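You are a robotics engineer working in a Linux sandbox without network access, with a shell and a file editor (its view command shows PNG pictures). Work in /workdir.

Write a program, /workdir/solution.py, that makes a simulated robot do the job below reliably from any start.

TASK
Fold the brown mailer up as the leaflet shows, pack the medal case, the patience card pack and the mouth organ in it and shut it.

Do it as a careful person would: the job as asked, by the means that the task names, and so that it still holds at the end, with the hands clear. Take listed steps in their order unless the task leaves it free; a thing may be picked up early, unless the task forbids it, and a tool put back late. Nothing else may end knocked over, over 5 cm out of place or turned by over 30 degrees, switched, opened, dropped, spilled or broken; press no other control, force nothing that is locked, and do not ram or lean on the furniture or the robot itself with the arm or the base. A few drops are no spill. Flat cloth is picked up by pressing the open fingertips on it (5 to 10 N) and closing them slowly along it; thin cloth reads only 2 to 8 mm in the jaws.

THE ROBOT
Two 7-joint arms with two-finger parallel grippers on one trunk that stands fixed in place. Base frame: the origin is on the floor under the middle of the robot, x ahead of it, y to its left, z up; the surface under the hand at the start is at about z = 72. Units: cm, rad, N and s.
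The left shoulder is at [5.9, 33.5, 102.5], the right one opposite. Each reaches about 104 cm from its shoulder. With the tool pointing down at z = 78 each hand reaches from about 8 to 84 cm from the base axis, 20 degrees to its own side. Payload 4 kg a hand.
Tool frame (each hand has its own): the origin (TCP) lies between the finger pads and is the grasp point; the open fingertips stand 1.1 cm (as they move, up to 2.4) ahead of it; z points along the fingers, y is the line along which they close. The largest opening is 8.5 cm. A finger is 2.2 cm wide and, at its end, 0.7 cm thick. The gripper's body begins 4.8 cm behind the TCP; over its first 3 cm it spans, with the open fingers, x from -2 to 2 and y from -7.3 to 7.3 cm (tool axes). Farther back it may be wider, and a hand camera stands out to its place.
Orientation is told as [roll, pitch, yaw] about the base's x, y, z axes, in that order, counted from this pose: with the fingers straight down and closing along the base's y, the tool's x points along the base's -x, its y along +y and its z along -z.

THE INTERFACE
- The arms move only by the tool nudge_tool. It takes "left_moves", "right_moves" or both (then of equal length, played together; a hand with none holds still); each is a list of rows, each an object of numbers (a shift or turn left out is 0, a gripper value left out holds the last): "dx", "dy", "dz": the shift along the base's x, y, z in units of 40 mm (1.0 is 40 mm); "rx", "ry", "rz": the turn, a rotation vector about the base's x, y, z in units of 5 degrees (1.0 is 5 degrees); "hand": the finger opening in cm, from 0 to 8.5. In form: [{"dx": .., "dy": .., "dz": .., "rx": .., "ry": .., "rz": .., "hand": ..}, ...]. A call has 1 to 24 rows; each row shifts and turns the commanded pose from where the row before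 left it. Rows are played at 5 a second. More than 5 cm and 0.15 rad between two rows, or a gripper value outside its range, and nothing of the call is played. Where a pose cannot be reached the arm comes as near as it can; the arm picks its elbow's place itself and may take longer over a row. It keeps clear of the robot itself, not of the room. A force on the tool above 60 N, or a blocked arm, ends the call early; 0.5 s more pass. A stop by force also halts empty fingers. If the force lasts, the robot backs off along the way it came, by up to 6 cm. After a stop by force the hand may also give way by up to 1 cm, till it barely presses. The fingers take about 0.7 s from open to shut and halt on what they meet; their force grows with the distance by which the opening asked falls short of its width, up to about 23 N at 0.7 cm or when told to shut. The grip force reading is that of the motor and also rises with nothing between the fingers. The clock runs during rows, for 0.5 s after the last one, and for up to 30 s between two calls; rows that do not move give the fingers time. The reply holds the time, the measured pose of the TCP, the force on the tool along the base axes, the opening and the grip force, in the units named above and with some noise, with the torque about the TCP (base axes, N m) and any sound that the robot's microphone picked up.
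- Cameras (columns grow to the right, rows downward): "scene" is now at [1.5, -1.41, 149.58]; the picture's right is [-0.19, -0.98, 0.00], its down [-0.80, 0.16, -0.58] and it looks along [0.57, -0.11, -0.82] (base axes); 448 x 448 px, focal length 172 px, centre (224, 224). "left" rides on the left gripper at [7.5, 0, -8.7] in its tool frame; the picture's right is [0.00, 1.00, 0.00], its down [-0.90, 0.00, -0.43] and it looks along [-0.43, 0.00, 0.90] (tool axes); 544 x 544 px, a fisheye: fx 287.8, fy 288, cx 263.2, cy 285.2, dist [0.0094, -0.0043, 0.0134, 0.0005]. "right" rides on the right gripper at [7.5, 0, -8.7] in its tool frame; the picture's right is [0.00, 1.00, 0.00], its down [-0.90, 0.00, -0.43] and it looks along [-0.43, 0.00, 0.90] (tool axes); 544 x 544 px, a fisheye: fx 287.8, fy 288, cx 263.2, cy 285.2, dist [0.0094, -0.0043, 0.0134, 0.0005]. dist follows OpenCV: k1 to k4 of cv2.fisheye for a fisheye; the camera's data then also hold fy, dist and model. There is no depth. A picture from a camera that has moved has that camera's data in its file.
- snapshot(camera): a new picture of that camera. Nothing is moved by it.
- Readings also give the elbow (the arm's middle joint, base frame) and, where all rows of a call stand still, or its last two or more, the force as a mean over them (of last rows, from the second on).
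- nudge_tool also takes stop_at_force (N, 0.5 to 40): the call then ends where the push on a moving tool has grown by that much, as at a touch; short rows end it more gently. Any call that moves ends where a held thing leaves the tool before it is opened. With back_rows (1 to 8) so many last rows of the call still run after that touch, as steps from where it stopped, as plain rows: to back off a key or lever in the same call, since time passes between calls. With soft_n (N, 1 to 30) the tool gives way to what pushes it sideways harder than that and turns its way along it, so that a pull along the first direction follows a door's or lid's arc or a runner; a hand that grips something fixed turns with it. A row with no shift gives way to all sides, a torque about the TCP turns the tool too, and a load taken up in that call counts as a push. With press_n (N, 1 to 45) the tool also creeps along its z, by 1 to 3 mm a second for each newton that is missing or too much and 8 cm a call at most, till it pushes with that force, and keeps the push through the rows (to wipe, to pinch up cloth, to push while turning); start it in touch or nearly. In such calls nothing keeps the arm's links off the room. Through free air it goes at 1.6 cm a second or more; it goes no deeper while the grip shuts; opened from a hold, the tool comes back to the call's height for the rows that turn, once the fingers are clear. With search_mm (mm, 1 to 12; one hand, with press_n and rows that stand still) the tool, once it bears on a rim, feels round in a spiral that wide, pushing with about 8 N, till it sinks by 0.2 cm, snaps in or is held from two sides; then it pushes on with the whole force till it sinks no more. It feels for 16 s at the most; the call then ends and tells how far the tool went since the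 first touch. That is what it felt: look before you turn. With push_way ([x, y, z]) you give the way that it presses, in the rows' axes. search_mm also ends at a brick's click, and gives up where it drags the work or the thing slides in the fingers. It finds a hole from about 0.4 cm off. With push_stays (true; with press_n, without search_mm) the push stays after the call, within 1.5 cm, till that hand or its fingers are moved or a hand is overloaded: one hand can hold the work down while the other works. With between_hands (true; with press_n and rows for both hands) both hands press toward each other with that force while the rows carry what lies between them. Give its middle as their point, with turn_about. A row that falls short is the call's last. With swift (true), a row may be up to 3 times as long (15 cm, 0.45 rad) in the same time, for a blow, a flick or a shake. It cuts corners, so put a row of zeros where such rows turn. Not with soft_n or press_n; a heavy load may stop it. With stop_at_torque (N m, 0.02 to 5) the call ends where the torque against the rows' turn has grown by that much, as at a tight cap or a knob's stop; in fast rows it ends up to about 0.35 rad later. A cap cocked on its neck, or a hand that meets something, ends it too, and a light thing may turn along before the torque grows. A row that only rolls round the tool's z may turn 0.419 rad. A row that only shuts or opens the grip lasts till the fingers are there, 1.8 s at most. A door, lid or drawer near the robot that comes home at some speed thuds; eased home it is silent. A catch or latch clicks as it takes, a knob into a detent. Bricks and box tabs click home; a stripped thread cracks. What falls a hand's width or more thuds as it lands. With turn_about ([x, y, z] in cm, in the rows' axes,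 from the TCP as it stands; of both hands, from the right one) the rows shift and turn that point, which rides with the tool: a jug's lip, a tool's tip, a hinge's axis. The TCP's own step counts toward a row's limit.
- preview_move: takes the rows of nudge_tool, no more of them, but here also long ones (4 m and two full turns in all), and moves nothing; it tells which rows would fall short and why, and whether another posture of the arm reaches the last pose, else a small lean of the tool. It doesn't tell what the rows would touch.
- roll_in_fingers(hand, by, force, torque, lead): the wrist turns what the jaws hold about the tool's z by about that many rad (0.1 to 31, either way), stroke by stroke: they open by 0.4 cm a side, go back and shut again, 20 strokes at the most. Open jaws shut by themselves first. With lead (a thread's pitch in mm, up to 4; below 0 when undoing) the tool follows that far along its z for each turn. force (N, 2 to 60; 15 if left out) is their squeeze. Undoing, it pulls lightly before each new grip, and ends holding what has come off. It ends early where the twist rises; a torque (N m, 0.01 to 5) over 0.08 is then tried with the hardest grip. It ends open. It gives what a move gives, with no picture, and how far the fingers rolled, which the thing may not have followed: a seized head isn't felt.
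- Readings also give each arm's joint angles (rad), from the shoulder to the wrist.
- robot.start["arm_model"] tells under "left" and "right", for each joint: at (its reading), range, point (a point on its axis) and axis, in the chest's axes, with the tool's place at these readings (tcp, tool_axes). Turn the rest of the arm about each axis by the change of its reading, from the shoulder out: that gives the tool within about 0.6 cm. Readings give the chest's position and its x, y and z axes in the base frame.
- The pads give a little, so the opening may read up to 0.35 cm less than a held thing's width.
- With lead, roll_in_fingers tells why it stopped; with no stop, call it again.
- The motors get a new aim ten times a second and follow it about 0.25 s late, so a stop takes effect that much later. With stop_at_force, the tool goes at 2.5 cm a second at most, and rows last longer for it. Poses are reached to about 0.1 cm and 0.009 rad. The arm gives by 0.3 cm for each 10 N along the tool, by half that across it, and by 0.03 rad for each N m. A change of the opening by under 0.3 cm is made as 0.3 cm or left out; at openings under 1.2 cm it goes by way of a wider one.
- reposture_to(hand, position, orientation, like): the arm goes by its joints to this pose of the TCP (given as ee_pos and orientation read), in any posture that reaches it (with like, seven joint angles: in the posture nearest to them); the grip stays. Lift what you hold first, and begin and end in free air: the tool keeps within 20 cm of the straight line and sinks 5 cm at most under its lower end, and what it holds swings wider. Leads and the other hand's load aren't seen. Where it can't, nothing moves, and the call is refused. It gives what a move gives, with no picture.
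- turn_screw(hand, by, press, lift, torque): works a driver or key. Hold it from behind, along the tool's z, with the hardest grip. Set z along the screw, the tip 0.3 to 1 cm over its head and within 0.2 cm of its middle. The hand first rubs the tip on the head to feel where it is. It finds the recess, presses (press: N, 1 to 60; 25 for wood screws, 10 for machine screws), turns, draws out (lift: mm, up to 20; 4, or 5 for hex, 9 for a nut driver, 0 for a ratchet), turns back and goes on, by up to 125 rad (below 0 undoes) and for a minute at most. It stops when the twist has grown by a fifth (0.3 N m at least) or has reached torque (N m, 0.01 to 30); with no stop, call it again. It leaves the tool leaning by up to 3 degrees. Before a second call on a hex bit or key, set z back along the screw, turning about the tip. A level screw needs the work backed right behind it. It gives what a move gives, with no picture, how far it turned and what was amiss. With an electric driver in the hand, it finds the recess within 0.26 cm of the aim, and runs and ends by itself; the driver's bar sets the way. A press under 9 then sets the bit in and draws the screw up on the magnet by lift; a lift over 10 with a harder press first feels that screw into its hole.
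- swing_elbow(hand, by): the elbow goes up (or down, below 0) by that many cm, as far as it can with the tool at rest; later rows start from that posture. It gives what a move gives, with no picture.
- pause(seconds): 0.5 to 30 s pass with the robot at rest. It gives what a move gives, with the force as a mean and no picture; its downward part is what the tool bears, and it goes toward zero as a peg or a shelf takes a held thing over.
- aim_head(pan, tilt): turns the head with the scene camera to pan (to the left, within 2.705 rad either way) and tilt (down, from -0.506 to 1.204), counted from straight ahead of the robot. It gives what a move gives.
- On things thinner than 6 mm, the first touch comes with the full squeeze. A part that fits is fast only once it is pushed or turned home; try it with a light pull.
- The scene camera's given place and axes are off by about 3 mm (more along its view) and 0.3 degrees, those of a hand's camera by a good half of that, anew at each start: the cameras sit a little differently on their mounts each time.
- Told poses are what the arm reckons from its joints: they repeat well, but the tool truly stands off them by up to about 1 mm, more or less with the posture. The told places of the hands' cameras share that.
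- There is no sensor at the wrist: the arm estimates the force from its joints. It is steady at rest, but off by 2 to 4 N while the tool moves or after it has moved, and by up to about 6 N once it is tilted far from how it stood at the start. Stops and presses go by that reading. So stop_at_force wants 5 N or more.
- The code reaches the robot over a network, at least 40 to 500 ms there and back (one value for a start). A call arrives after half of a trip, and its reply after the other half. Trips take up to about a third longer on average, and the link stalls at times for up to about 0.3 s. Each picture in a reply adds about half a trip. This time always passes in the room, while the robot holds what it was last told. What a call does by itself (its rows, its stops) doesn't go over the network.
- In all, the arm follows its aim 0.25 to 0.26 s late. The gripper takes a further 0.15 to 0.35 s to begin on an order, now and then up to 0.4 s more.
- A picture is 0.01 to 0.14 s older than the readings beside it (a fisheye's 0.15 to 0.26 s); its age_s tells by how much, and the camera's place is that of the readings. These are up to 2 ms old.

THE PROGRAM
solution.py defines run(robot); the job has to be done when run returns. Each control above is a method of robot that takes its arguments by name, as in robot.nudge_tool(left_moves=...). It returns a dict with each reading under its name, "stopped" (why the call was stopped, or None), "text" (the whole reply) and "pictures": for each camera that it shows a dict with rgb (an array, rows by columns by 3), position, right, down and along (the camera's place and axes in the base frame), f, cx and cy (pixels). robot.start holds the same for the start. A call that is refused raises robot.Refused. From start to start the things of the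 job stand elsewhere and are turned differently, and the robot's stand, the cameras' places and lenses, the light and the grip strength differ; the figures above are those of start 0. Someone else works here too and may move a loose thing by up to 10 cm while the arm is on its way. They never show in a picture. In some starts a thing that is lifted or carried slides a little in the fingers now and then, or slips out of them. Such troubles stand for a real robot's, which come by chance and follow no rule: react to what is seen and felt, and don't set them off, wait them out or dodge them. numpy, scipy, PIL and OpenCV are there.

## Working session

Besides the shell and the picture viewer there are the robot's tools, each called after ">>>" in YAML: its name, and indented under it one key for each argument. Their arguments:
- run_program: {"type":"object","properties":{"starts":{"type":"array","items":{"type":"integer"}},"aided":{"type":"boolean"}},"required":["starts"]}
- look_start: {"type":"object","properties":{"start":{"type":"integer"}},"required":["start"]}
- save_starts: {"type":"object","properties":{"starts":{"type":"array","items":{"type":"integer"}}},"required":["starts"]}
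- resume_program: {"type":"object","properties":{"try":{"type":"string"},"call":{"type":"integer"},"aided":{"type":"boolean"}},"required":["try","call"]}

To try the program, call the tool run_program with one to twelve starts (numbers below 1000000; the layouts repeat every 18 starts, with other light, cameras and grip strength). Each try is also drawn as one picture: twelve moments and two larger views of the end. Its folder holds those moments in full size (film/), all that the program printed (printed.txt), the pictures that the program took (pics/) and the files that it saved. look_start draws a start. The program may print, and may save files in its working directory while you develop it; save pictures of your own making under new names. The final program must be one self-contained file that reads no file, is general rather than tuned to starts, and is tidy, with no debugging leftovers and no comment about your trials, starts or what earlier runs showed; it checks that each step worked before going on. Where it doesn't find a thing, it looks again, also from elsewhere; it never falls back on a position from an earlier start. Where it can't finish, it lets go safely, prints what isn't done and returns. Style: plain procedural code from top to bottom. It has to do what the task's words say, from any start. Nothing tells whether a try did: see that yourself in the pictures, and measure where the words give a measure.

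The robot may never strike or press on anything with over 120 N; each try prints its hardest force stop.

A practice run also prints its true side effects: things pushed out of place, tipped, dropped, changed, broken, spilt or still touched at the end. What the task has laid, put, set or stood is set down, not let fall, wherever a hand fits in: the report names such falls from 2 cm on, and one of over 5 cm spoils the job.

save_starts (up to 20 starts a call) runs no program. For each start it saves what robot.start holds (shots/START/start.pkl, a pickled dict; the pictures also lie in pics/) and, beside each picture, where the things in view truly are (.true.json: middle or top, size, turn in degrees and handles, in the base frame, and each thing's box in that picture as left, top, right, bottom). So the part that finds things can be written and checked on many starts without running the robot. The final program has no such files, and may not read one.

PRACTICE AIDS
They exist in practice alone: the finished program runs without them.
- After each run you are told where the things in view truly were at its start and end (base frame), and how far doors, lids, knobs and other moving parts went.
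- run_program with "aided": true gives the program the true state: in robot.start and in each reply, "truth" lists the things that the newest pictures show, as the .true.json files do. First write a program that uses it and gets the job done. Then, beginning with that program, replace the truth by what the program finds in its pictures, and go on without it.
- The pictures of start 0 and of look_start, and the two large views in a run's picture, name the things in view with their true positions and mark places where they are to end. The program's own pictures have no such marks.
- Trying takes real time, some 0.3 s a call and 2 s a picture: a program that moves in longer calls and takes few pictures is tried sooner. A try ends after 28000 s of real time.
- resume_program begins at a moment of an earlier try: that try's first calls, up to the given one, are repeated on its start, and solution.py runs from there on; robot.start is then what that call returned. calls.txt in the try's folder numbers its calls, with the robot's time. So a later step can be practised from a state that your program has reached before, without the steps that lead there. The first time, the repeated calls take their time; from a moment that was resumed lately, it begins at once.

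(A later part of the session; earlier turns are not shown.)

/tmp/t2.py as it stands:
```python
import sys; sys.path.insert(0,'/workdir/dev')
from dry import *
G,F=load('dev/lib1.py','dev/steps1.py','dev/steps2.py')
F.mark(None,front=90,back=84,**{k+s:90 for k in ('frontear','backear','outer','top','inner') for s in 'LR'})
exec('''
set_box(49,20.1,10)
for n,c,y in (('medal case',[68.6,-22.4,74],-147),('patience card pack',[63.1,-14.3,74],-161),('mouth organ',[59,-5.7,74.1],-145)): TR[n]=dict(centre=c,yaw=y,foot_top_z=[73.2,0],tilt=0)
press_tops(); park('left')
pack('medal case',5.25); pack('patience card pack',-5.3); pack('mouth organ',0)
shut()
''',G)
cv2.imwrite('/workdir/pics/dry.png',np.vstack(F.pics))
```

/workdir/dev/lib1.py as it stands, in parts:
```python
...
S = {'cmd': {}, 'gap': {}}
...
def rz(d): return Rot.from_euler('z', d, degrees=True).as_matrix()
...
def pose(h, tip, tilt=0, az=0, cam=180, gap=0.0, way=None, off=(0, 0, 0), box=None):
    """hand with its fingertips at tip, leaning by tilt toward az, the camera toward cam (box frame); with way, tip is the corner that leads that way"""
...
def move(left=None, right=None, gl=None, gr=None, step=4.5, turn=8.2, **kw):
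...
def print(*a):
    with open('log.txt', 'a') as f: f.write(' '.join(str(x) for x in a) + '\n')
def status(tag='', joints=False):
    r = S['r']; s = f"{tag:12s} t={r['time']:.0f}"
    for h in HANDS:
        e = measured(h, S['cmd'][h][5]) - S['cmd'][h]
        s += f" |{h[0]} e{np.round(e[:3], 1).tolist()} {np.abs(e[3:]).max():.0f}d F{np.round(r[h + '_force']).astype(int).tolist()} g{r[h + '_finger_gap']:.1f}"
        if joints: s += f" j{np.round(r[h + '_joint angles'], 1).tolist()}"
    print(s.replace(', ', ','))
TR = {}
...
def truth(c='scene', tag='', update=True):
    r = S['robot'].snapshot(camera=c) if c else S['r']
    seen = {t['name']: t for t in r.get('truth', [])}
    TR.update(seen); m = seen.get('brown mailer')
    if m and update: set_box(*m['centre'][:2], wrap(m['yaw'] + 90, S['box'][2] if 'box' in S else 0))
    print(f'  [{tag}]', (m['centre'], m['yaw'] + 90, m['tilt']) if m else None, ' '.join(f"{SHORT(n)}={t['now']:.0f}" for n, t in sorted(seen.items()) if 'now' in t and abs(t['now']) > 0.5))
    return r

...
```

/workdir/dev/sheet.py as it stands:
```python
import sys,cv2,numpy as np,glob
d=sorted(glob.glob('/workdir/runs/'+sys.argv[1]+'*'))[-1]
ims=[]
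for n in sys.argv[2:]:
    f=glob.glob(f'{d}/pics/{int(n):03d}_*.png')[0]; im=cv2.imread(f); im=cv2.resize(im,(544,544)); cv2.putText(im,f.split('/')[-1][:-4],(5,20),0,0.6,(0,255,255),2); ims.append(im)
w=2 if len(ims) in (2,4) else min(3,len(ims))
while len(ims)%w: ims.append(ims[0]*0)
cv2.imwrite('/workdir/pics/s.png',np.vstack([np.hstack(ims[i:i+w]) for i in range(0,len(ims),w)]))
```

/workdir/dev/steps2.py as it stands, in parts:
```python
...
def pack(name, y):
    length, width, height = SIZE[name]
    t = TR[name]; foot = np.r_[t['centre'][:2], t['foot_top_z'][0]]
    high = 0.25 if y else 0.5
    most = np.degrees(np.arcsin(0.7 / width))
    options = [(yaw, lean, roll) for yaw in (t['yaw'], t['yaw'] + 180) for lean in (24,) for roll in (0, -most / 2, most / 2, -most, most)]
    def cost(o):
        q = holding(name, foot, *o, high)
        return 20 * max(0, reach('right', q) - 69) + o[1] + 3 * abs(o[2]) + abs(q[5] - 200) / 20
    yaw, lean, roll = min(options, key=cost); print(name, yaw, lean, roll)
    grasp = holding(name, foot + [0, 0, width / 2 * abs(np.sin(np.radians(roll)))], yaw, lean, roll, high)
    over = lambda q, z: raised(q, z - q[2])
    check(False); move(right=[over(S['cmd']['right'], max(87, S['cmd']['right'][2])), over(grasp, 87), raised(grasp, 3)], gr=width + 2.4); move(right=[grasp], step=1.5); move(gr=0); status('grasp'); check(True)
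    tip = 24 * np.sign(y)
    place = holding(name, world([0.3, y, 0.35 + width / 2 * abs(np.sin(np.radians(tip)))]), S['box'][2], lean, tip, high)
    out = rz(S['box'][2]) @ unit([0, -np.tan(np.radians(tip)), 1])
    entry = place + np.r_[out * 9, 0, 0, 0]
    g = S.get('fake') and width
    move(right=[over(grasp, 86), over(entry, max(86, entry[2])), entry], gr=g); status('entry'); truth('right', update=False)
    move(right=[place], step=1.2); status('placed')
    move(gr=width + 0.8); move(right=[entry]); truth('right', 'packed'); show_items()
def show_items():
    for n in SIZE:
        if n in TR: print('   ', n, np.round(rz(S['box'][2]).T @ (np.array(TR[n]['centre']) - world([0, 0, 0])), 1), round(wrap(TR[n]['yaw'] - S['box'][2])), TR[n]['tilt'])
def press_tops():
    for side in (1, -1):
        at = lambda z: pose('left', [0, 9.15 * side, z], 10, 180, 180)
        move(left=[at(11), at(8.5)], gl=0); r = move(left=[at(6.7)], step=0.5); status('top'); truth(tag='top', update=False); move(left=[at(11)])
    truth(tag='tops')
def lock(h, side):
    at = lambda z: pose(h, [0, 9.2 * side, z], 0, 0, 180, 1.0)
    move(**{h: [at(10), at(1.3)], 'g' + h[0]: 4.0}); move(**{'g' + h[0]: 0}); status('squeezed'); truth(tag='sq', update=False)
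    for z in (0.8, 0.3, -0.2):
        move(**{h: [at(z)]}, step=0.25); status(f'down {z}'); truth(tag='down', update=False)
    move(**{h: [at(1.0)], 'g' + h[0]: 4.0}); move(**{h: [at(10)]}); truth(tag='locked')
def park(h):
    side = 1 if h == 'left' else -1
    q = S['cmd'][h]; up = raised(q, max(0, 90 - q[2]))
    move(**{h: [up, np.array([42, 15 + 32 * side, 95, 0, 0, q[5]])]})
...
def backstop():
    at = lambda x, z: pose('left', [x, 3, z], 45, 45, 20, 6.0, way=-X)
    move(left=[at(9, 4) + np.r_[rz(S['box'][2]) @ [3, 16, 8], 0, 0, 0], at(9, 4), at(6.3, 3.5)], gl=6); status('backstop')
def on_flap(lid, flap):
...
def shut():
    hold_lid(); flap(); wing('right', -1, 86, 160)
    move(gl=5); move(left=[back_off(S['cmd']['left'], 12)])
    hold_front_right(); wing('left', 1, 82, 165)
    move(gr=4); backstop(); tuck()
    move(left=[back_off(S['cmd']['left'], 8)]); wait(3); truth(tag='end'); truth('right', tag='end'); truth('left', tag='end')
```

```bash
cd /workdir; python3 - <<'E'
s=open('dev/steps2.py').read()
a=s.index('def lock(h'); b=s.index('def park(h)')
s=s[:a]+"""def lock(h, side, zs=(1.6, 1.2, 0.9, 0.6)):
    at = lambda z: pose(h, [0, 9.45 * side, z], 10, 180, 180, 1.0)
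    move(**{h: [at(10), at(2.0)], 'g' + h[0]: 3.0}); status('above')
    for z in zs:
        move(**{h: [at(z)]}, step=0.25); status(f'down {z}')
    truth(tag='down', update=False)
    move(**{'g' + h[0]: 0}); status('squeezed'); truth(tag='sq', update=False)
    move(**{'g' + h[0]: 3.0}); status('open'); move(**{h: [at(10)]}); truth(tag='locked')
"""+s[b:]
s=s.replace("""    move(right=[over(grasp, 86), over(entry, max(86, entry[2])), entry], gr=g)""","""    beside = entry + np.r_[rz(S['box'][2]) @ [-2, -22 - y, 2], 0, 0, 0]
    move(right=[over(grasp, 84), beside, entry + np.r_[rz(S['box'][2]) @ [-1, 0, 1], 0, 0, 0], entry], gr=g)""")
s=s.replace("""    move(gr=width + 0.8); move(right=[entry]); truth('right', 'packed'); show_items()""","""    move(gr=width + 0.8); move(right=[entry]); truth('right', 'packed'); show_items(); move(right=[beside])""")
s=s.replace("""        if n in TR: print""","""        if n in TR and TR[n]['centre'][1] > 3: print""")
open('dev/steps2.py','w').write(s)
E
python3 /tmp/t2.py | sed -n '8,32p'
./mk <<'E'
S['gap']={'left':4,'right':4}
truth(); lock('left',1); lock('left',-1,(1.2,0.6)); park('left'); truth()
pack('medal case',5.25); pack('patience card pack',-5.3); pack('mouth organ',0)
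truth()
E
```

```text
  8 t=17 n=22 r:52-58  
  9 t=18 n=2 r:52-52  
 10 t=19 n=1 r:52-52  
 11 t=23 n=16 r:39-53  
 12 t=25 n=8 r:53-54  
 13 t=26 n=1 r:54-54 r:topL/elbow=0.39@0 r:topL/pivot=0.39@0 r:innerL/elbow=0.39@0 r:innerL/finger=0.28@0 r:innerL/pivot=0.37@0 
 14 t=28 n=3 r:52-53  
 15 t=30 n=7 r:39-50  
 16 t=32 n=7 r:39-49  
 17 t=33 n=2 r:47-47  
 18 t=34 n=1 r:47-47  
 19 t=37 n=12 r:47-69  
 20 t=40 n=8 r:65-68  
 21 t=41 n=1 r:65-65 r:topR/elbow=0.43@0 r:topR/pivot=0.43@0 r:innerR/elbow=0.34@0 r:innerR/finger=0.36@0 r:innerR/pivot=0.34@0 
 22 t=42 n=3 r:66-69  
 23 t=43 n=4 r:55-65  
 24 t=46 n=8 r:47-55  
 25 t=47 n=2 r:47-47  
 26 t=48 n=1 r:47-47  
 27 t=51 n=12 r:45-60  
 28 t=53 n=8 r:60-60  
 29 t=54 n=1 r:60-60  
 30 t=56 n=2 r:60-60  
 31 t=57 n=5 r:45-57  
 32 t=63 n=24 l:45-51  
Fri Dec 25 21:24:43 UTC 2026
```

>>> resume_program:
  try: "032_start13"
  call: 112
  aided: true

```text
start 13: the program ran to its end; ended at 287 s after 55 calls; force stops 0; side effects: order harmonica was dropped, not set down; mouth organ was let fall 9 cm into its place; picture: runs/035_start13/film.png
truly, at the start (base frame, cm): brown mailer middle [62.0, 27.9, 72.1], turned -90.0 degrees; medal case middle [68.6, -22.4, 74.0], turned -147.0 degrees; brown mailer inside top [62.4, 27.9, 72.3], turned -90.0 degrees; patience card pack middle [63.1, -14.3, 74.0], turned -161.0 degrees; mouth organ middle [59.0, -5.7, 74.1], turned -145.0 degrees; yellow job board middle [63.6, -14.0, 72.6], turned -151.0 degrees; brown mailer front wall middle [52.5, 27.9, 72.1], turned to 0.0 degrees (shut 90.0, open 0.0); brown mailer right front ear middle [52.6, 15.8, 72.1], turned to -0.0 degrees (shut 90.0, open 0.0); brown mailer right outer wall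 middle [62.0, 14.4, 72.1], turned to -0.0 degrees (shut 90.0, open 0.0); brown mailer right wall top middle [62.0, 10.4, 72.1], turned to 0.0 degrees (shut 90.0, open 0.0); brown mailer left front ear middle [52.7, 40.0, 72.1], turned to -0.0 degrees (shut 90.0, open 0.0); brown mailer right inner wall middle [62.0, 6.5, 72.1], turned to 0.0 degrees (shut 90.0, open 0.0); brown mailer back wall middle [71.6, 27.9, 72.1], turned to -0.0 degrees (shut 90.0, open 0.0); brown mailer left outer wall middle [62.1, 41.4, 72.1], turned to -0.0 degrees (shut 90.0, open 0.0); brown mailer right back ear middle [71.4, 15.7, 72.1], turned to 0.0 degrees (shut 90.0, open 0.0); brown mailer left wall top middle [62.1, 45.4, 72.1], turned to 0.0 degrees (shut 90.0, open 0.0)
truly, at the end (base frame, cm): brown mailer middle [48.9, 20.3, 72.1], turned -80.0 degrees; medal case middle [48.2, 25.8, 73.1], turned -171.0 degrees; brown mailer inside top [49.3, 20.4, 72.3], turned -80.0 degrees; patience card pack middle [50.1, 15.0, 73.1], turned -171.0 degrees; mouth organ middle [49.1, 15.7, 74.9], turned -169.0 degrees; brown mailer right lid wing middle [57.2, 10.2, 85.2], turned to 0.1 degrees (shut 90.0, open 0.0); brown mailer right wall top middle [50.6, 10.9, 79.5], turned to 80.6 degrees (shut 90.0, open 0.0); brown mailer right outer wall middle [50.7, 10.6, 75.8], turned to 89.7 degrees (shut 90.0, open 0.0); brown mailer right inner wall middle [50.5, 11.3, 76.0], turned to 98.8 degrees (shut 90.0, open 0.0); brown mailer right back ear middle [53.9, 11.5, 75.8], turned to 89.5 degrees (shut 90.0, open 0.0); brown mailer left lid wing middle [53.2, 32.7, 85.2], turned to 0.2 degrees (shut 90.0, open 0.0); yellow job board middle [63.5, -14.0, 72.6], turned -151.0 degrees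; brown mailer lid middle [55.2, 21.4, 85.2], turned to 0.3 degrees (shut 90.0, open 0.0); brown mailer left wall top middle [47.2, 29.6, 79.5], turned to 77.0 degrees (shut 90.0, open 0.0); brown mailer front wall middle [43.1, 19.2, 75.8], turned to 90.0 degrees (shut 90.0, open 0.0); brown mailer tuck flap middle [55.5, 21.5, 94.2], turned to 1.2 degrees (shut 90.0, open 0.0)
truly, parts that move: brown mailer front wall turns from 90 (shut) to 0 (open) degrees: 0 at the start, 0 to 90.1 on the way, 90 at the end; brown mailer right front ear turns from 90 (shut) to 0 (open) degrees: -0 at the start, -0 to -0 on the way, -0 at the end; brown mailer right outer wall turns from 90 (shut) to 0 (open) degrees: -0 at the start, -0 to 89.9 on the way, 89.7 at the end; brown mailer right wall top turns from 90 (shut) to 0 (open) degrees: 0 at the start, 0 to 80.6 on the way, 80.6 at the end; brown mailer left front ear turns from 90 (shut) to 0 (open) degrees: -0 at the start, -0 to 89.6 on the way, 89.5 at the end; brown mailer right inner wall turns from 90 (shut) to 0 (open) degrees: 0 at the start, 0 to 99.9 on the way, 98.8 at the end; brown mailer back wall turns from 90 (shut) to 0 (open) degrees: -0 at the start, -0 to 87.6 on the way, 87.6 at the end; brown mailer left outer wall turns from 90 (shut) to 0 (open) degrees: -0 at the start, -0 to 89.7 on the way, 89.7 at the end
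```

```bash
cd /workdir; ./lg | sed 's/ j\[[^]]*\]//g'
```

```text
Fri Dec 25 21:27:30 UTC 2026
runs/035_start13 167 287.3 s snapshot
  [] ([49.0, 20.1, 72.1], 10.0, 0) BW=83 FW=90 LFE=90 LWT=69 RBE=90 RIW=100 ROW=90 RWT=80 TF=1
above        t=214 |l e[-0.1,0.0,-0.0] 0d F[-1,-1,0] g3.0 |r e[0.0,-0.0,0.0] 0d F[0,1,-4] g4.0
down 1.6     t=215 |l e[0.0,0.1,-0.0] 0d F[0,-1,3] g3.0 |r e[0.0,0.0,0.0] 0d F[1,1,-5] g4.0
down 1.2     t=216 |l e[-0.0,0.1,-0.1] 0d F[0,0,2] g3.0 |r e[0.0,0.0,0.0] 0d F[0,1,-5] g4.0
down 0.9     t=217 |l e[-0.0,0.0,-0.0] 0d F[0,0,2] g3.0 |r e[0.0,0.0,0.0] 0d F[0,1,-4] g4.0
down 0.6     t=218 |l e[0.0,0.1,0.2] 0d F[-1,2,7] g3.0 |r e[-0.0,-0.0,0.0] 0d F[0,1,-4] g4.0
  [down] ([49.0, 20.1, 72.1], 10.0, 0) BW=83 FW=90 LBE=90 LFE=90 LIW=109 LWT=69 RBE=90 RIW=100 ROW=90
squeezed     t=220 |l e[0.1,-0.0,0.2] 0d F[0,-1,7] g0.9 |r e[-0.0,-0.0,0.0] 0d F[0,1,-4] g4.0
  [sq] ([49.0, 20.1, 72.2], 10.0, 0) BW=83 FW=90 LBE=90 LFE=90 LIW=111 LWT=69 RBE=90 RIW=100 ROW=90
open         t=221 |l e[0.0,-0.0,0.1] 0d F[0,-2,6] g3.0 |r e[-0.0,-0.0,0.0] 0d F[0,1,-4] g4.0
  [locked] ([49.0, 20.1, 72.1], 10.0, 0) BW=83 FW=90 LBE=90 LFE=90 LIW=102 LWT=77 RIW=100 RWT=80 TF=1
above        t=225 |l e[0.1,0.2,-0.0] 0d F[0,-1,1] g3.0 |r e[-0.0,0.0,0.0] 0d F[0,1,-4] g4.0
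down 1.2     t=227 |l e[0.0,0.1,0.0] 0d F[-1,-2,1] g3.0 |r e[-0.0,0.0,0.0] 0d F[1,1,-4] g4.0
down 0.6     t=228 |l e[0.1,0.1,0.1] 0d F[-1,-1,4] g3.0 |r e[-0.0,0.0,0.0] 0d F[1,1,-4] g4.0
  [down] ([49.0, 20.1, 72.1], 10.0, 0) BW=83 FW=90 LBE=90 LFE=90 LIW=102 RBE=90 RIW=99 ROW=90 RWT=80
NOTE ['heard: click, click']
squeezed     t=229 |l e[0.1,0.0,0.1] 0d F[-2,-1,3] g0.9 |r e[-0.0,0.0,0.0] 0d F[1,2,-4] g4.0
  [sq] ([48.9, 20.3, 72.2], 10.0, 0) BW=86 FW=90 LBE=90 LFE=90 LIW=102 RBE=90 RIW=100 ROW=90 RWT=80
open         t=231 |l e[0.1,0.1,0.1] 0d F[-1,0,4] g3.0 |r e[-0.0,0.0,0.0] 0d F[1,1,-4] g4.0
  [locked] ([48.9, 20.3, 72.1], 10.0, 0) BW=88 FW=90 LIW=102 LWT=77 RBE=90 RIW=99 ROW=90 RWT=81 TF=1
  [] ([48.9, 20.3, 72.1], 10.0, 0) LBE=90 LFE=90 LIW=102 LWT=77 RIW=99 ROW=90 RWT=81 TF=1
medal case 33.0 24 0
grasp        t=243 |l e[0.1,0.1,0.0] 0d F[0,-1,3] g3.0 |r e[-0.1,-0.1,0.0] 0d F[0,1,-5] g5.0
entry        t=247 |l e[0.1,0.1,0.0] 0d F[1,-1,4] g3.0 |r e[-0.2,-0.0,0.0] 0d F[-3,2,-4] g5.0
  [] ([48.9, 20.3, 72.1], 10.0, 0) BW=88 FW=90 LBE=90 LFE=90 LIW=102 LOW=90 LWT=77 RIW=99 RWT=81 TF=1
placed       t=250 |l e[0.1,0.1,0.0] 0d F[2,-1,4] g3.0 |r e[-0.1,-0.1,-0.0] 0d F[-2,3,-5] g5.0
  [packed] ([48.9, 20.3, 72.1], 10.0, 0) BW=88 FW=90 LBE=90 LFE=90 LIW=102 LOW=90 LWT=77 RIW=99 RWT=81 TF=1
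    medal case [0.2 5.2 1.1] -180 0
patience card pack 19.0 24 0
grasp        t=260 |l e[0.1,0.1,0.0] 0d F[0,0,2] g3.0 |r e[-0.2,-0.0,0.0] 0d F[0,1,-5] g4.7
entry        t=263 |l e[0.1,0.1,0.0] 0d F[0,-2,2] g3.0 |r e[-0.2,-0.0,0.0] 0d F[-2,-1,-4] g4.7
  [] ([48.9, 20.3, 72.1], 10.0, 0) BW=88 FW=90 LIW=102 LWT=77 RBE=90 RIW=99 ROW=90 RWT=81 TF=1
placed       t=265 |l e[0.1,0.1,0.0] 0d F[-1,-2,2] g3.0 |r e[-0.2,-0.1,-0.0] 0d F[0,-1,-4] g4.7
  [packed] ([48.9, 20.3, 72.1], 10.0, 0) BW=88 FW=90 LIW=102 LWT=77 RBE=90 RIW=99 ROW=90 RWT=81 TF=1
    medal case [0.2 5.2 1.1] -180 0
    patience card pack [ 0.3 -5.3  1.1] 179 0
mouth organ 35.0 24 0
grasp        t=276 |l e[0.1,0.1,0.0] 0d F[0,-4,2] g3.0 |r e[-0.1,-0.1,-0.0] 0d F[-2,2,-2] g2.7
STOPPED stopped in row 12 (right hand): the held thing left the tool; the commanded pose is now th
entry        t=280 |l e[0.1,0.1,0.0] 0d F[0,-1,0] g3.0 |r e[-0.0,-0.0,-0.0] 0d F[0,1,-3] g0.0
  [] ([48.9, 20.3, 72.1], 10.0, 0) BW=88 FW=90 LFE=90 LIW=102 LOW=90 LWT=77 RIW=99 ROW=90 RWT=81 TF=1
placed       t=283 |l e[0.1,0.1,0.0] 0d F[0,-1,0] g3.0 |r e[-0.1,-0.1,-0.0] 0d F[1,3,-4] g0.0
  [packed] ([48.9, 20.3, 72.1], 10.0, 0) BW=88 FW=90 LFE=90 LIW=102 LOW=90 LWT=77 RIW=99 ROW=90 RWT=81 TF=1
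    medal case [0.3 5.5 1.1] 179 0
    patience card pack [ 0.3 -5.4  1.1] 179 0
    mouth organ [-0.6 -4.6  2.9] -179 0
  [] ([48.9, 20.3, 72.1], 10.0, 0) FW=90 LWT=77 RBE=90 RIW=99 ROW=90 RWT=81 TF=1
```

```bash
cd /workdir; ls runs/035_start13/film runs/035_start13/pics | grep -v json | tr '\n' ' '; tail -14 runs/035_start13/calls.txt | tr '\n' ';'; cat runs/035_start13/printed.txt | tail; python3 - <<'E'
import glob,os
f=sorted(glob.glob('/workdir/runs/035_start13/pics/*right.png'))
print(f)
os.system('python3 dev/sheet.py 035 '+' '.join(os.path.basename(x)[:3] for x in f[-6:]))
E
```

```text
runs/035_start13/film: 00_210s.png 01_210s.png 02_218s.png 03_220s.png 04_222s.png 05_228s.png 06_232s.png 07_235s.png 08_250s.png 09_263s.png 10_287s.png 11_287s.png  runs/035_start13/pics: 146_scene.png 147_scene.png 153_scene.png 155_scene.png 158_scene.png 162_scene.png 164_scene.png 167_scene.png 169_scene.png 174_right.png 179_right.png 185_right.png 190_right.png 198_right.png 202_right.png 204_scene.png 154 267.8 s snapshot;155 270.1 s nudge_tool;156 273.1 s nudge_tool;157 274.3 s nudge_tool;158 276.2 s nudge_tool;159 279.3 s nudge_tool;160 280.3 s nudge_tool;161 280.4 s snapshot;162 282.7 s nudge_tool;163 284.2 s nudge_tool;164 285.4 s nudge_tool;165 285.5 s snapshot;166 287.2 s nudge_tool;167 287.3 s snapshot;['/workdir/runs/035_start13/pics/174_right.png', '/workdir/runs/035_start13/pics/179_right.png', '/workdir/runs/035_start13/pics/185_right.png', '/workdir/runs/035_start13/pics/190_right.png', '/workdir/runs/035_start13/pics/198_right.png', '/workdir/runs/035_start13/pics/202_right.png']
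```

View /workdir/pics/s.png

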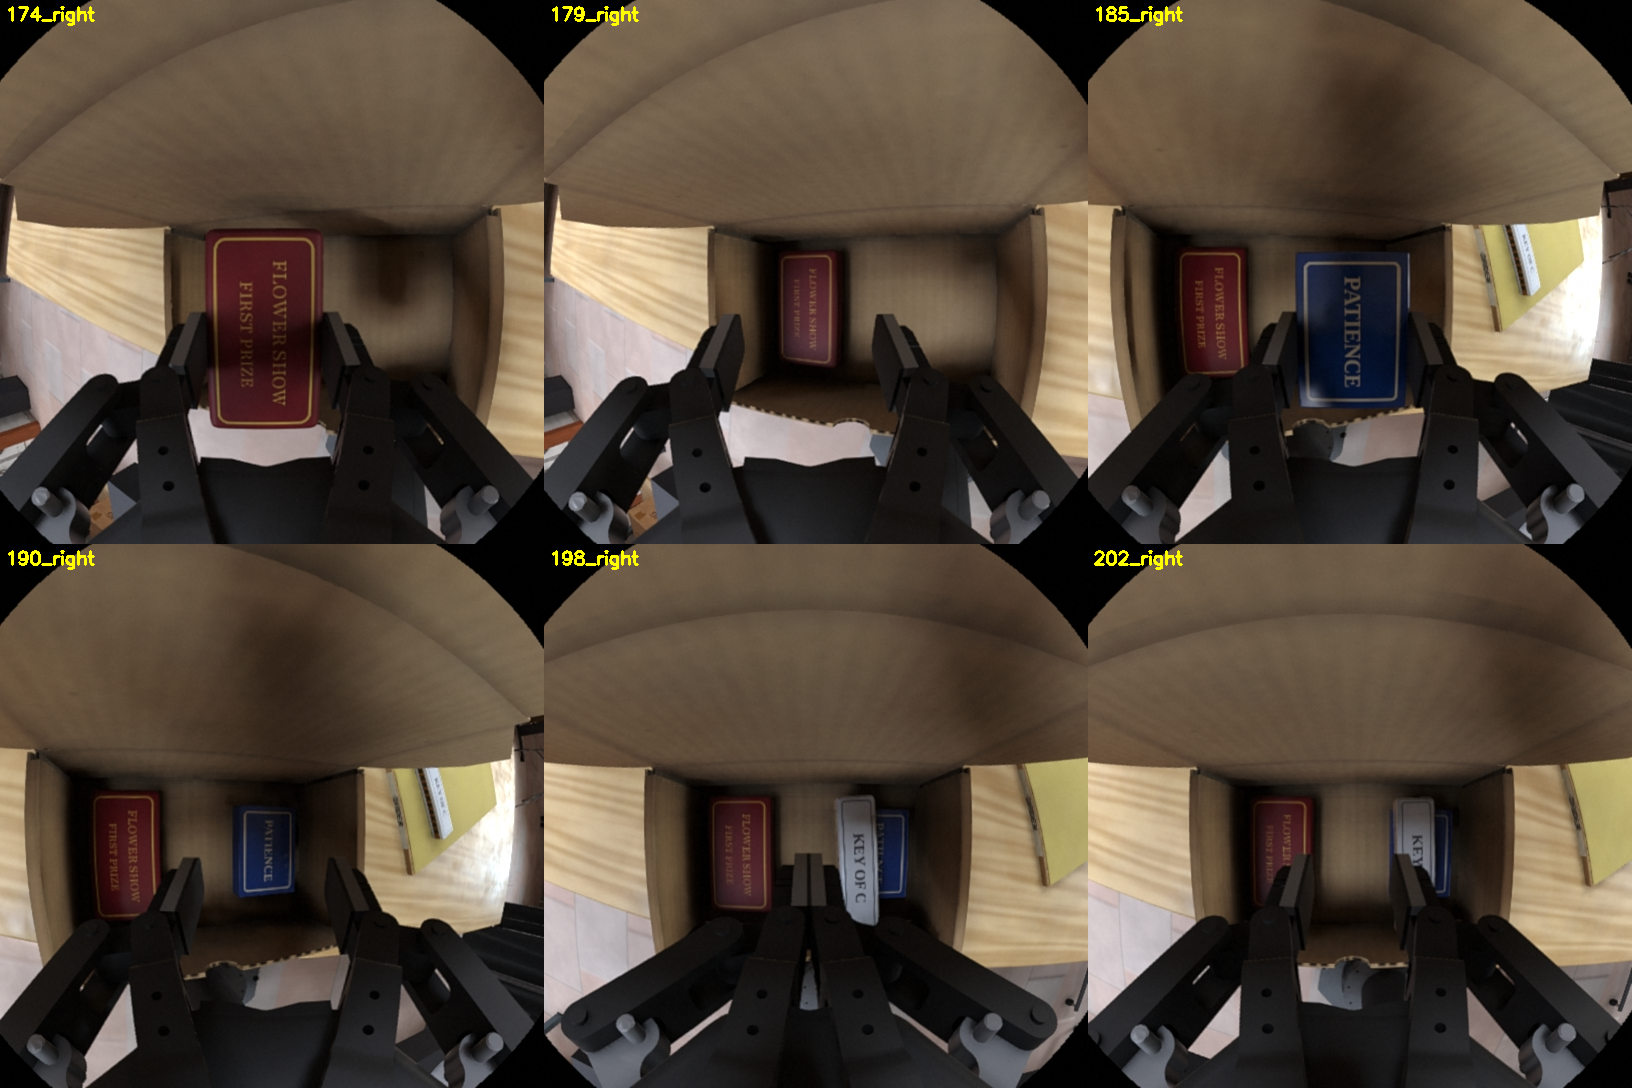

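```bash
cd /workdir; python3 - <<'E'
s=open('dev/steps2.py').read()
s=s.replace("high = 0.25 if y else 0.5","high = 0.2")
s=s.replace("""def press_tops():
    for side in (1, -1):
        at = lambda z: pose('left', [0, 9.15 * side, z], 10, 180, 180)""","""def press_tops(sides=(1, -1)):
    for side in sides:
        at = lambda z: pose('left', [0, 9.45 * side, z], 10, 180, 180)""")
s=s.replace("at(9, 4) + np.r_[rz(S['box'][2]) @ [3, 16, 8], 0, 0, 0]","at(9, 4) + np.r_[rz(S['box'][2]) @ [0, 16, 8], 0, 0, 0]")
open('dev/steps2.py','w').write(s)
E
python3 /tmp/t2.py | sed -n '32,80p' | cut -c1-220
```

```text
 32 t=63 n=24 l:45-51  
 33 t=66 n=13 l:49-53  
 34 t=67 n=1 l:49-49 l:lid/finger=0.37@0 l:lid/pad=-0.0@0 l:lid/knuckle=0.39@0 l:wingL/pivot=0.09@0 l:wingL/finger=0.38@0 l:wingL/pad=-0.0@0 l:wingL/knuckle=-0.0@0 
 35 t=70 n=10 r:46-63 l:lid/finger=0.37@0 l:lid/pad=-0.0@9 l:lid/knuckle=0.39@0 l:wingL/pivot=0.09@9 l:wingL/finger=0.38@9 l:wingL/pad=-0.0@9 l:wingL/knuckle=-0.0@9 
 36 t=73 n=12 r:49-61 angle=-122.0@11 l:lid/finger=0.37@0 l:lid/pad=-0.0@11 l:lid/knuckle=0.39@0 l:wingL/pivot=0.09@11 l:wingL/finger=0.38@11 l:wingL/pad=-0.0@11 l:wingL/knuckle=-0.0@11 l:flap/finger=0.46@11 finger,pad
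 37 t=78 n=3 r:49-52 angle=-90.0@0 l:lid/finger=0.37@0 l:lid/pad=-0.0@2 l:lid/knuckle=0.39@0 l:wingL/pivot=0.09@2 l:wingL/finger=0.38@2 l:wingL/pad=-0.0@2 l:wingL/knuckle=-0.0@2 pad
 38 t=81 n=13 r:39-52 l:lid/finger=0.37@0 l:lid/pad=-0.0@12 l:lid/knuckle=0.39@0 l:wingL/pivot=0.09@12 l:wingL/finger=0.38@12 l:wingL/pad=-0.0@12 l:wingL/knuckle=-0.0@12 
 39 t=84 n=14 r:43-51 angle=-160.0@13 l:lid/finger=0.37@0 l:lid/pad=-0.0@13 l:lid/knuckle=0.39@0 l:wingL/pivot=0.09@13 l:wingL/finger=0.38@13 l:wingL/pad=-0.0@13 l:wingL/knuckle=-0.0@13 finger,pad
 40 t=90 n=4 r:41-44 angle=-125.0@0 l:lid/finger=0.37@0 l:lid/pad=-0.0@3 l:lid/knuckle=0.39@0 l:wingL/pivot=0.09@3 l:wingL/finger=0.38@3 l:wingL/pad=-0.0@3 l:wingL/knuckle=-0.0@3 pad
 41 t=91 n=1 l:49-49  
 42 t=92 n=3 l:50-53  
 43 t=96 n=15 r:41-57  
 44 t=97 n=1 r:57-57 r:front/pivot=0.36@0 r:front/finger=0.55@0 r:front/pad=-0.0@0 r:front/knuckle=0.25@0 
 45 t=101 n=16 l:47-54 r:front/pivot=0.36@15 r:front/finger=0.55@15 r:front/pad=-0.0@15 r:front/knuckle=0.25@15 
 46 t=105 n=14 l:41-51 angle=-174.98@13 r:front/pivot=0.36@13 r:front/finger=0.55@13 r:front/pad=-0.0@13 r:front/knuckle=0.25@13 l:lid/finger=0.53@13 l:lid/pad=0.43@13 l:lid/knuckle=0.29@13 l:flap/elbow=0.56@13 l:wingL/k
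 47 t=110 n=4 l:41-46 angle=-131.54@0 r:front/pivot=0.36@3 r:front/finger=0.55@3 r:front/pad=-0.0@3 r:front/knuckle=0.25@3 pad
 48 t=111 n=1 r:57-57  
 49 t=115 n=13 l:48-69 l:back/finger=0.01@12 l:back/pad=0.0@12 
 50 t=117 n=9 r:57-68 l:back/finger=0.01@0 l:back/pad=0.0@0 
 51 t=120 n=11 r:57-67  
 52 t=123 n=8 r:51-56  
 53 t=124 n=5 r:50-51  
 54 t=127 n=9 r:49-67  
 55 t=130 n=14 r:64-66  
 56 t=136 n=3 r:65-67  
 57 t=137 n=2 l:67-69  
```

```bash
cd /workdir; ./mk <<'E'
S['gap']={'left':3,'right':5.5}
truth(); pack('mouth organ',0)
park('right'); press_tops((1,)); park('left'); truth()
shut()
E
```

```text
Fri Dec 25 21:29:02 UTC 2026
```

>>> resume_program:
  try: "035_start13"
  call: 155
  aided: true

```text
start 13: the program ran to its end; ended at 393 s after 69 calls; force stops 0; side effects: order harmonica was dropped, not set down; mouth organ was let fall 6 cm into its place; picture: runs/036_start13/film.png
truly, at the start (base frame, cm): brown mailer middle [62.0, 27.9, 72.1], turned -90.0 degrees; medal case middle [68.6, -22.4, 74.0], turned -147.0 degrees; brown mailer inside top [62.4, 27.9, 72.3], turned -90.0 degrees; patience card pack middle [63.1, -14.3, 74.0], turned -161.0 degrees; mouth organ middle [59.0, -5.7, 74.1], turned -145.0 degrees; yellow job board middle [63.6, -14.0, 72.6], turned -151.0 degrees; brown mailer front wall middle [52.5, 27.9, 72.1], turned to 0.0 degrees (shut 90.0, open 0.0); brown mailer right front ear middle [52.6, 15.8, 72.1], turned to -0.0 degrees (shut 90.0, open 0.0); brown mailer right outer wall middle [62.0, 14.4, 72.1], turned to -0.0 degrees (shut 90.0, open 0.0); brown mailer right wall top middle [62.0, 10.4, 72.1], turned to 0.0 degrees (shut 90.0, open 0.0); brown mailer left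 front ear middle [52.7, 40.0, 72.1], turned to -0.0 degrees (shut 90.0, open 0.0); brown mailer right inner wall middle [62.0, 6.5, 72.1], turned to 0.0 degrees (shut 90.0, open 0.0); brown mailer back wall middle [71.6, 27.9, 72.1], turned to -0.0 degrees (shut 90.0, open 0.0); brown mailer left outer wall middle [62.1, 41.4, 72.1], turned to -0.0 degrees (shut 90.0, open 0.0); brown mailer right back ear middle [71.4, 15.7, 72.1], turned to 0.0 degrees (shut 90.0, open 0.0); brown mailer left wall top middle [62.1, 45.4, 72.1], turned to 0.0 degrees (shut 90.0, open 0.0)
truly, at the end (base frame, cm): brown mailer middle [48.9, 20.2, 72.1], turned -79.0 degrees; medal case middle [47.7, 25.6, 73.1], turned -170.0 degrees; brown mailer inside top [49.3, 20.2, 72.3], turned -79.0 degrees; patience card pack middle [50.0, 14.8, 73.1], turned -169.0 degrees; mouth organ middle [56.1, -6.7, 74.5], turned -145.0 degrees; brown mailer tuck flap middle [52.5, 20.9, 93.0], turned to 52.5 degrees (shut 90.0, open 0.0); brown mailer lid middle [54.9, 21.4, 85.2], turned to -0.9 degrees (shut 90.0, open 0.0); brown mailer left lid wing middle [50.7, 28.9, 85.3], turned to 100.1 degrees (shut 90.0, open 0.0); brown mailer back wall middle [54.7, 21.3, 75.8], turned to 89.4 degrees (shut 90.0, open 0.0); brown mailer right lid wing middle [53.9, 12.2, 85.3], turned to 89.0 degrees (shut 90.0, open 0.0); brown mailer left back ear middle [50.2, 30.1, 75.7], turned to 89.5 degrees (shut 90.0, open 0.0); brown mailer left wall top middle [47.0, 29.5, 79.5], turned to 80.1 degrees (shut 90.0, open 0.0); brown mailer left inner wall middle [47.1, 29.1, 76.0], turned to 99.3 degrees (shut 90.0, open 0.0); brown mailer left outer wall middle [46.9, 29.8, 75.8], turned to 89.7 degrees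 (shut 90.0, open 0.0); brown mailer right wall top middle [50.7, 10.8, 79.5], turned to 81.1 degrees (shut 90.0, open 0.0); brown mailer front wall middle [43.1, 19.0, 75.8], turned to 90.0 degrees (shut 90.0, open 0.0)
truly, parts that move: brown mailer front wall turns from 90 (shut) to 0 (open) degrees: 0 at the start, 0 to 90.1 on the way, 90 at the end; brown mailer right front ear turns from 90 (shut) to 0 (open) degrees: -0 at the start, -0 to 89.5 on the way, 89.5 at the end; brown mailer right outer wall turns from 90 (shut) to 0 (open) degrees: -0 at the start, -0 to 89.9 on the way, 89.7 at the end; brown mailer right wall top turns from 90 (shut) to 0 (open) degrees: 0 at the start, 0 to 81.1 on the way, 81.1 at the end; brown mailer left front ear turns from 90 (shut) to 0 (open) degrees: -0 at the start, -0 to 90 on the way, 89.5 at the end; brown mailer right inner wall turns from 90 (shut) to 0 (open) degrees: 0 at the start, 0 to 99.9 on the way, 98.2 at the end; brown mailer back wall turns from 90 (shut) to 0 (open) degrees: -0 at the start, -0 to 91 on the way, 89.4 at the end; brown mailer left outer wall turns from 90 (shut) to 0 (open) degrees: -0 at the start, -0 to 90.3 on the way, 89.7 at the end
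```

```bash
cd /workdir; ./lg | sed 's/ j\[[^]]*\]//g'
```

```text
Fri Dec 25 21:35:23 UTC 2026
runs/036_start13 224 393.1 s snapshot
  [] ([48.9, 20.3, 72.1], 10.0, 0) BW=88 FW=90 LWT=77 RBE=90 RIW=99 ROW=90 RWT=81 TF=1
mouth organ 35.0 24 0
grasp        t=276 |l e[0.0,0.0,-0.0] 0d F[0,-3,2] g3.0 |r e[-0.0,-0.1,-0.0] 0d F[-2,1,-3] g2.7
STOPPED stopped in row 6 (right hand): the held thing left the tool; the commanded pose is now the
entry        t=280 |l e[0.0,0.0,-0.0] 0d F[1,-1,2] g3.0 |r e[-0.1,0.1,-0.0] 0d F[-2,2,-4] g0.0
  [] ([48.9, 20.3, 72.1], 10.0, 0) BW=88 FW=90 LFE=90 LIW=102 LOW=90 LWT=77 RIW=99 ROW=90 RWT=81 TF=1
placed       t=282 |l e[0.0,0.0,-0.0] 0d F[1,-1,2] g3.0 |r e[-0.0,0.1,0.1] 0d F[0,3,-3] g0.0
  [packed] ([48.9, 20.3, 72.1], 10.0, 0) BW=88 FW=90 LFE=90 LIW=102 LOW=90 LWT=77 RIW=99 ROW=90 RWT=81 TF=1
    medal case [0.3 5.6 1.1] 179 0
    patience card pack [ 0.3 -5.4  1.1] -180 0
NOTE ['heard: click, click']
top          t=294 |l e[0.0,-0.2,1.0] 0d F[-4,0,23] g0.0 |r e[-0.0,0.1,0.1] 0d F[1,2,-2] g3.5
  [top] ([48.9, 20.3, 72.1], 10.0, 0) BW=89 FW=90 LBE=90 LFE=90 LIW=99 LOW=90 LWT=81 RWT=81 TF=1
  [tops] ([48.9, 20.3, 72.1], 10.0, 0) BW=89 FW=90 LBE=90 LFE=90 LIW=99 LOW=90 LWT=81 RWT=81 TF=1
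  [] ([48.9, 20.3, 72.1], 10.0, 0) LBE=90 LFE=90 LIW=99 LOW=90 LWT=81 RWT=81 TF=1
lid held     t=307 |l e[-0.1,-0.3,0.0] 0d F[-1,2,3] g0.3 |r e[-0.0,0.1,0.1] 0d F[0,2,-1] g3.5
flap         t=313 |l e[-0.1,-0.1,0.0] 1d F[-2,1,1] g0.3 |r e[0.0,-0.0,0.4] 0d F[-1,3,0] g0.0
  [flap] ([49.7, 20.8, 72.2], 9.0, 0) BW=90 LBE=90 LFE=90 LIW=99 LLW=1 LOW=90 LWT=81 RWT=81 TF=116
  [flap] ([49.9, 20.6, 72.1], 10.0, 0) BW=90 FW=90 LBE=90 LFE=90 LIW=99 LLW=1 LOW=90 LWT=81 TF=66
wingR        t=327 |l e[-0.0,-0.2,0.1] 0d F[-1,1,1] g0.3 |r e[-0.1,-0.0,0.1] 0d F[-2,4,-5] g0.0
  [wingR] ([50.0, 20.6, 72.2], 11.0, 0) BW=90 FW=90 LWT=81 RBE=90 RIW=99 RLW=154 ROW=90 RWT=81 TF=66
  [wingR] ([50.0, 20.5, 72.2], 10.0, 0) LBE=90 LIW=99 LOW=90 LWT=81 RIW=99 RLW=89 ROW=90 RWT=81 TF=66
front held   t=342 |l e[-0.0,-0.3,0.0] 0d F[-1,0,0] g5.0 |r e[0.0,0.0,0.1] 0d F[0,2,-3] g0.3
wingL        t=350 |l e[-0.2,-0.2,0.1] 0d F[-4,2,0] g0.0 |r e[0.1,-0.0,0.2] 1d F[0,1,-2] g0.3
  [wingL] ([49.1, 20.2, 72.2], 9.0, 0) FW=90 LBE=90 LIW=99 LLW=172 LOW=90 LWT=80 L=-3 RIW=98 ROW=90 RWT=81 TF=66
  [wingL] ([48.9, 20.3, 72.1], 10.0, 0) BW=89 FW=90 LFE=90 LLW=100 LWT=80 L=-1 RBE=90 RIW=98 RLW=89 ROW=90 RWT=81
backstop     t=363 |l e[-0.1,-0.1,0.0] 0d F[-1,-2,4] g6.1 |r e[0.0,0.0,0.1] 0d F[0,2,-3] g4.0
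tuck         t=369 |l e[-0.1,-0.1,0.0] 0d F[-2,-2,4] g6.1 |r e[0.0,0.1,0.1] 0d F[0,3,-3] g0.0
  [(62, 77)] ([49.0, 20.3, 72.1], 10.0, 0) BW=91 LBE=90 LIW=99 LLW=100 LOW=90 LWT=80 RBE=90 RIW=98 RLW=89 TF=77
  [] ([49.0, 20.3, 72.1], 10.0, 0) BW=91 LBE=90 LIW=99 LLW=100 LOW=90 LWT=80 RBE=90 RIW=98 RLW=89 TF=67
tuck         t=372 |l e[-0.1,-0.1,0.0] 0d F[-1,-2,4] g6.1 |r e[0.1,-0.0,0.1] 0d F[-1,3,-4] g0.0
  [(43, 113)] ([49.0, 20.3, 72.1], 10.0, 0) BW=91 FW=90 LBE=90 LIW=99 LLW=100 LWT=80 RBE=90 RLW=89 RWT=81 TF=66
  [] ([49.0, 20.3, 72.1], 10.0, 0) BW=91 FW=90 LBE=90 LIW=99 LLW=100 LWT=80 RBE=90 RLW=89 RWT=81 TF=66
tuck         t=374 |l e[-0.1,-0.1,0.0] 0d F[-1,-2,4] g6.1 |r e[0.1,-0.0,0.1] 0d F[-1,2,-5] g0.0
  [(27, 113)] ([49.0, 20.3, 72.1], 10.0, 0) BW=91 FW=90 LBE=90 LFE=90 LIW=99 LLW=100 LWT=80 RBE=90 RFE=90 RWT=81
  [] ([49.0, 20.3, 72.1], 10.0, 0) BW=91 FW=90 LBE=90 LFE=90 LIW=99 LLW=100 LWT=80 RBE=90 RFE=90 RWT=81
  [let go] ([48.8, 20.1, 73.1], 11.0, 10) BW=90 FW=90 LBE=90 LIW=99 LLW=100 LWT=80 L=-4 RBE=90 RLW=89 RWT=81 TF=77
pressed      t=381 |l e[-0.1,-0.1,0.0] 0d F[-1,-2,2] g6.1 |r e[0.2,-0.0,0.0] 0d F[0,-1,-2] g0.0
  [pressed] ([48.7, 20.1, 72.1], 11.0, 0) BW=89 FW=90 LBE=90 LFE=90 LIW=99 LLW=100 LWT=80 L=-1 RIW=98 RLW=89 RWT=81
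  [shut] ([48.9, 20.2, 72.1], 11.0, 0) BW=89 LBE=90 LIW=99 LLW=100 LWT=80 L=-1 RBE=90 RIW=98 RLW=89 RWT=81 TF=52
  [end] ([48.9, 20.2, 72.1], 11.0, 0) BW=89 FW=90 LBE=90 LFE=90 LIW=99 LLW=100 LWT=80 L=-1 RLW=89 RWT=81 TF=52
  [end] ([48.9, 20.2, 72.1], 11.0, 0) BW=89 FW=90 LBE=90 LFE=90 LIW=99 LLW=100 LWT=80 L=-1 RLW=89 RWT=81 TF=52
  [end] ([48.9, 20.2, 72.1], 11.0, 0) BW=89 FW=90 LBE=90 LIW=99 LLW=100 LOW=90 LWT=80 L=-1 RLW=89 RWT=81 TF=52
```

```bash
cd /workdir; ls runs/036_start13/pics | grep png | tr '\n' ' '; cat runs/036_start13/calls.txt | sed -n '156,225p' | awk '{printf "%s:%s:%s ", $1,$2,substr($4,1,1)}'; python3 - <<'E'
import glob,os
f=sorted(glob.glob('/workdir/runs/036_start13/pics/*right.png'))
g=sorted(glob.glob('/workdir/runs/036_start13/pics/*left.png'))
os.system('python3 dev/sheet.py 036 '+' '.join(os.path.basename(x)[:3] for x in f[1:]+g))
E
```

```text
195_scene.png 201_right.png 206_right.png 211_scene.png 213_scene.png 215_scene.png 222_scene.png 225_scene.png 228_scene.png 231_scene.png 238_scene.png 241_scene.png 246_right.png 247_scene.png 249_right.png 250_scene.png 252_right.png 253_scene.png 255_scene.png 257_scene.png 260_scene.png 263_scene.png 264_right.png 265_left.png 156:270.2:s 157:273.3:n 158:274.4:n 159:275.8:n 160:277.5:n 161:279.7:n 162:279.8:s 163:282.1:n 164:283.6:n 165:284.7:n 166:284.9:s 167:287.3:n 168:290.1:n 169:292.0:n 170:293.5:n 171:293.6:s 172:294.5:n 173:294.7:s 174:296.8:n 175:296.9:s 176:302.5:n 177:305.8:n 178:307.2:n 179:310.4:n 180:313.4:n 181:313.5:s 182:317.2:p 183:318.9:n 184:319.1:s 185:323.1:n 186:326.6:n 187:326.7:s 188:331.4:p 189:332.9:n 190:333.0:s 191:334.7:n 192:336.7:n 193:340.3:n 194:341.9:n 195:346.5:n 196:349.9:n 197:350.1:s 198:354.8:p 199:356.9:n 200:357.1:s 201:358.8:n 202:362.8:n 203:366.0:n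 204:368.8:n 205:369.0:s 206:369.2:s 207:372.2:n 208:372.4:s 209:372.6:s 210:374.3:n 211:374.4:s 212:374.7:s 213:377.2:n 214:377.3:s 215:380.8:n 216:381.0:s 217:385.7:p 218:387.7:n 219:387.8:s 220:388.9:n 221:392.5:p 222:392.7:s 223:392.9:s 224:393.1:s 
```

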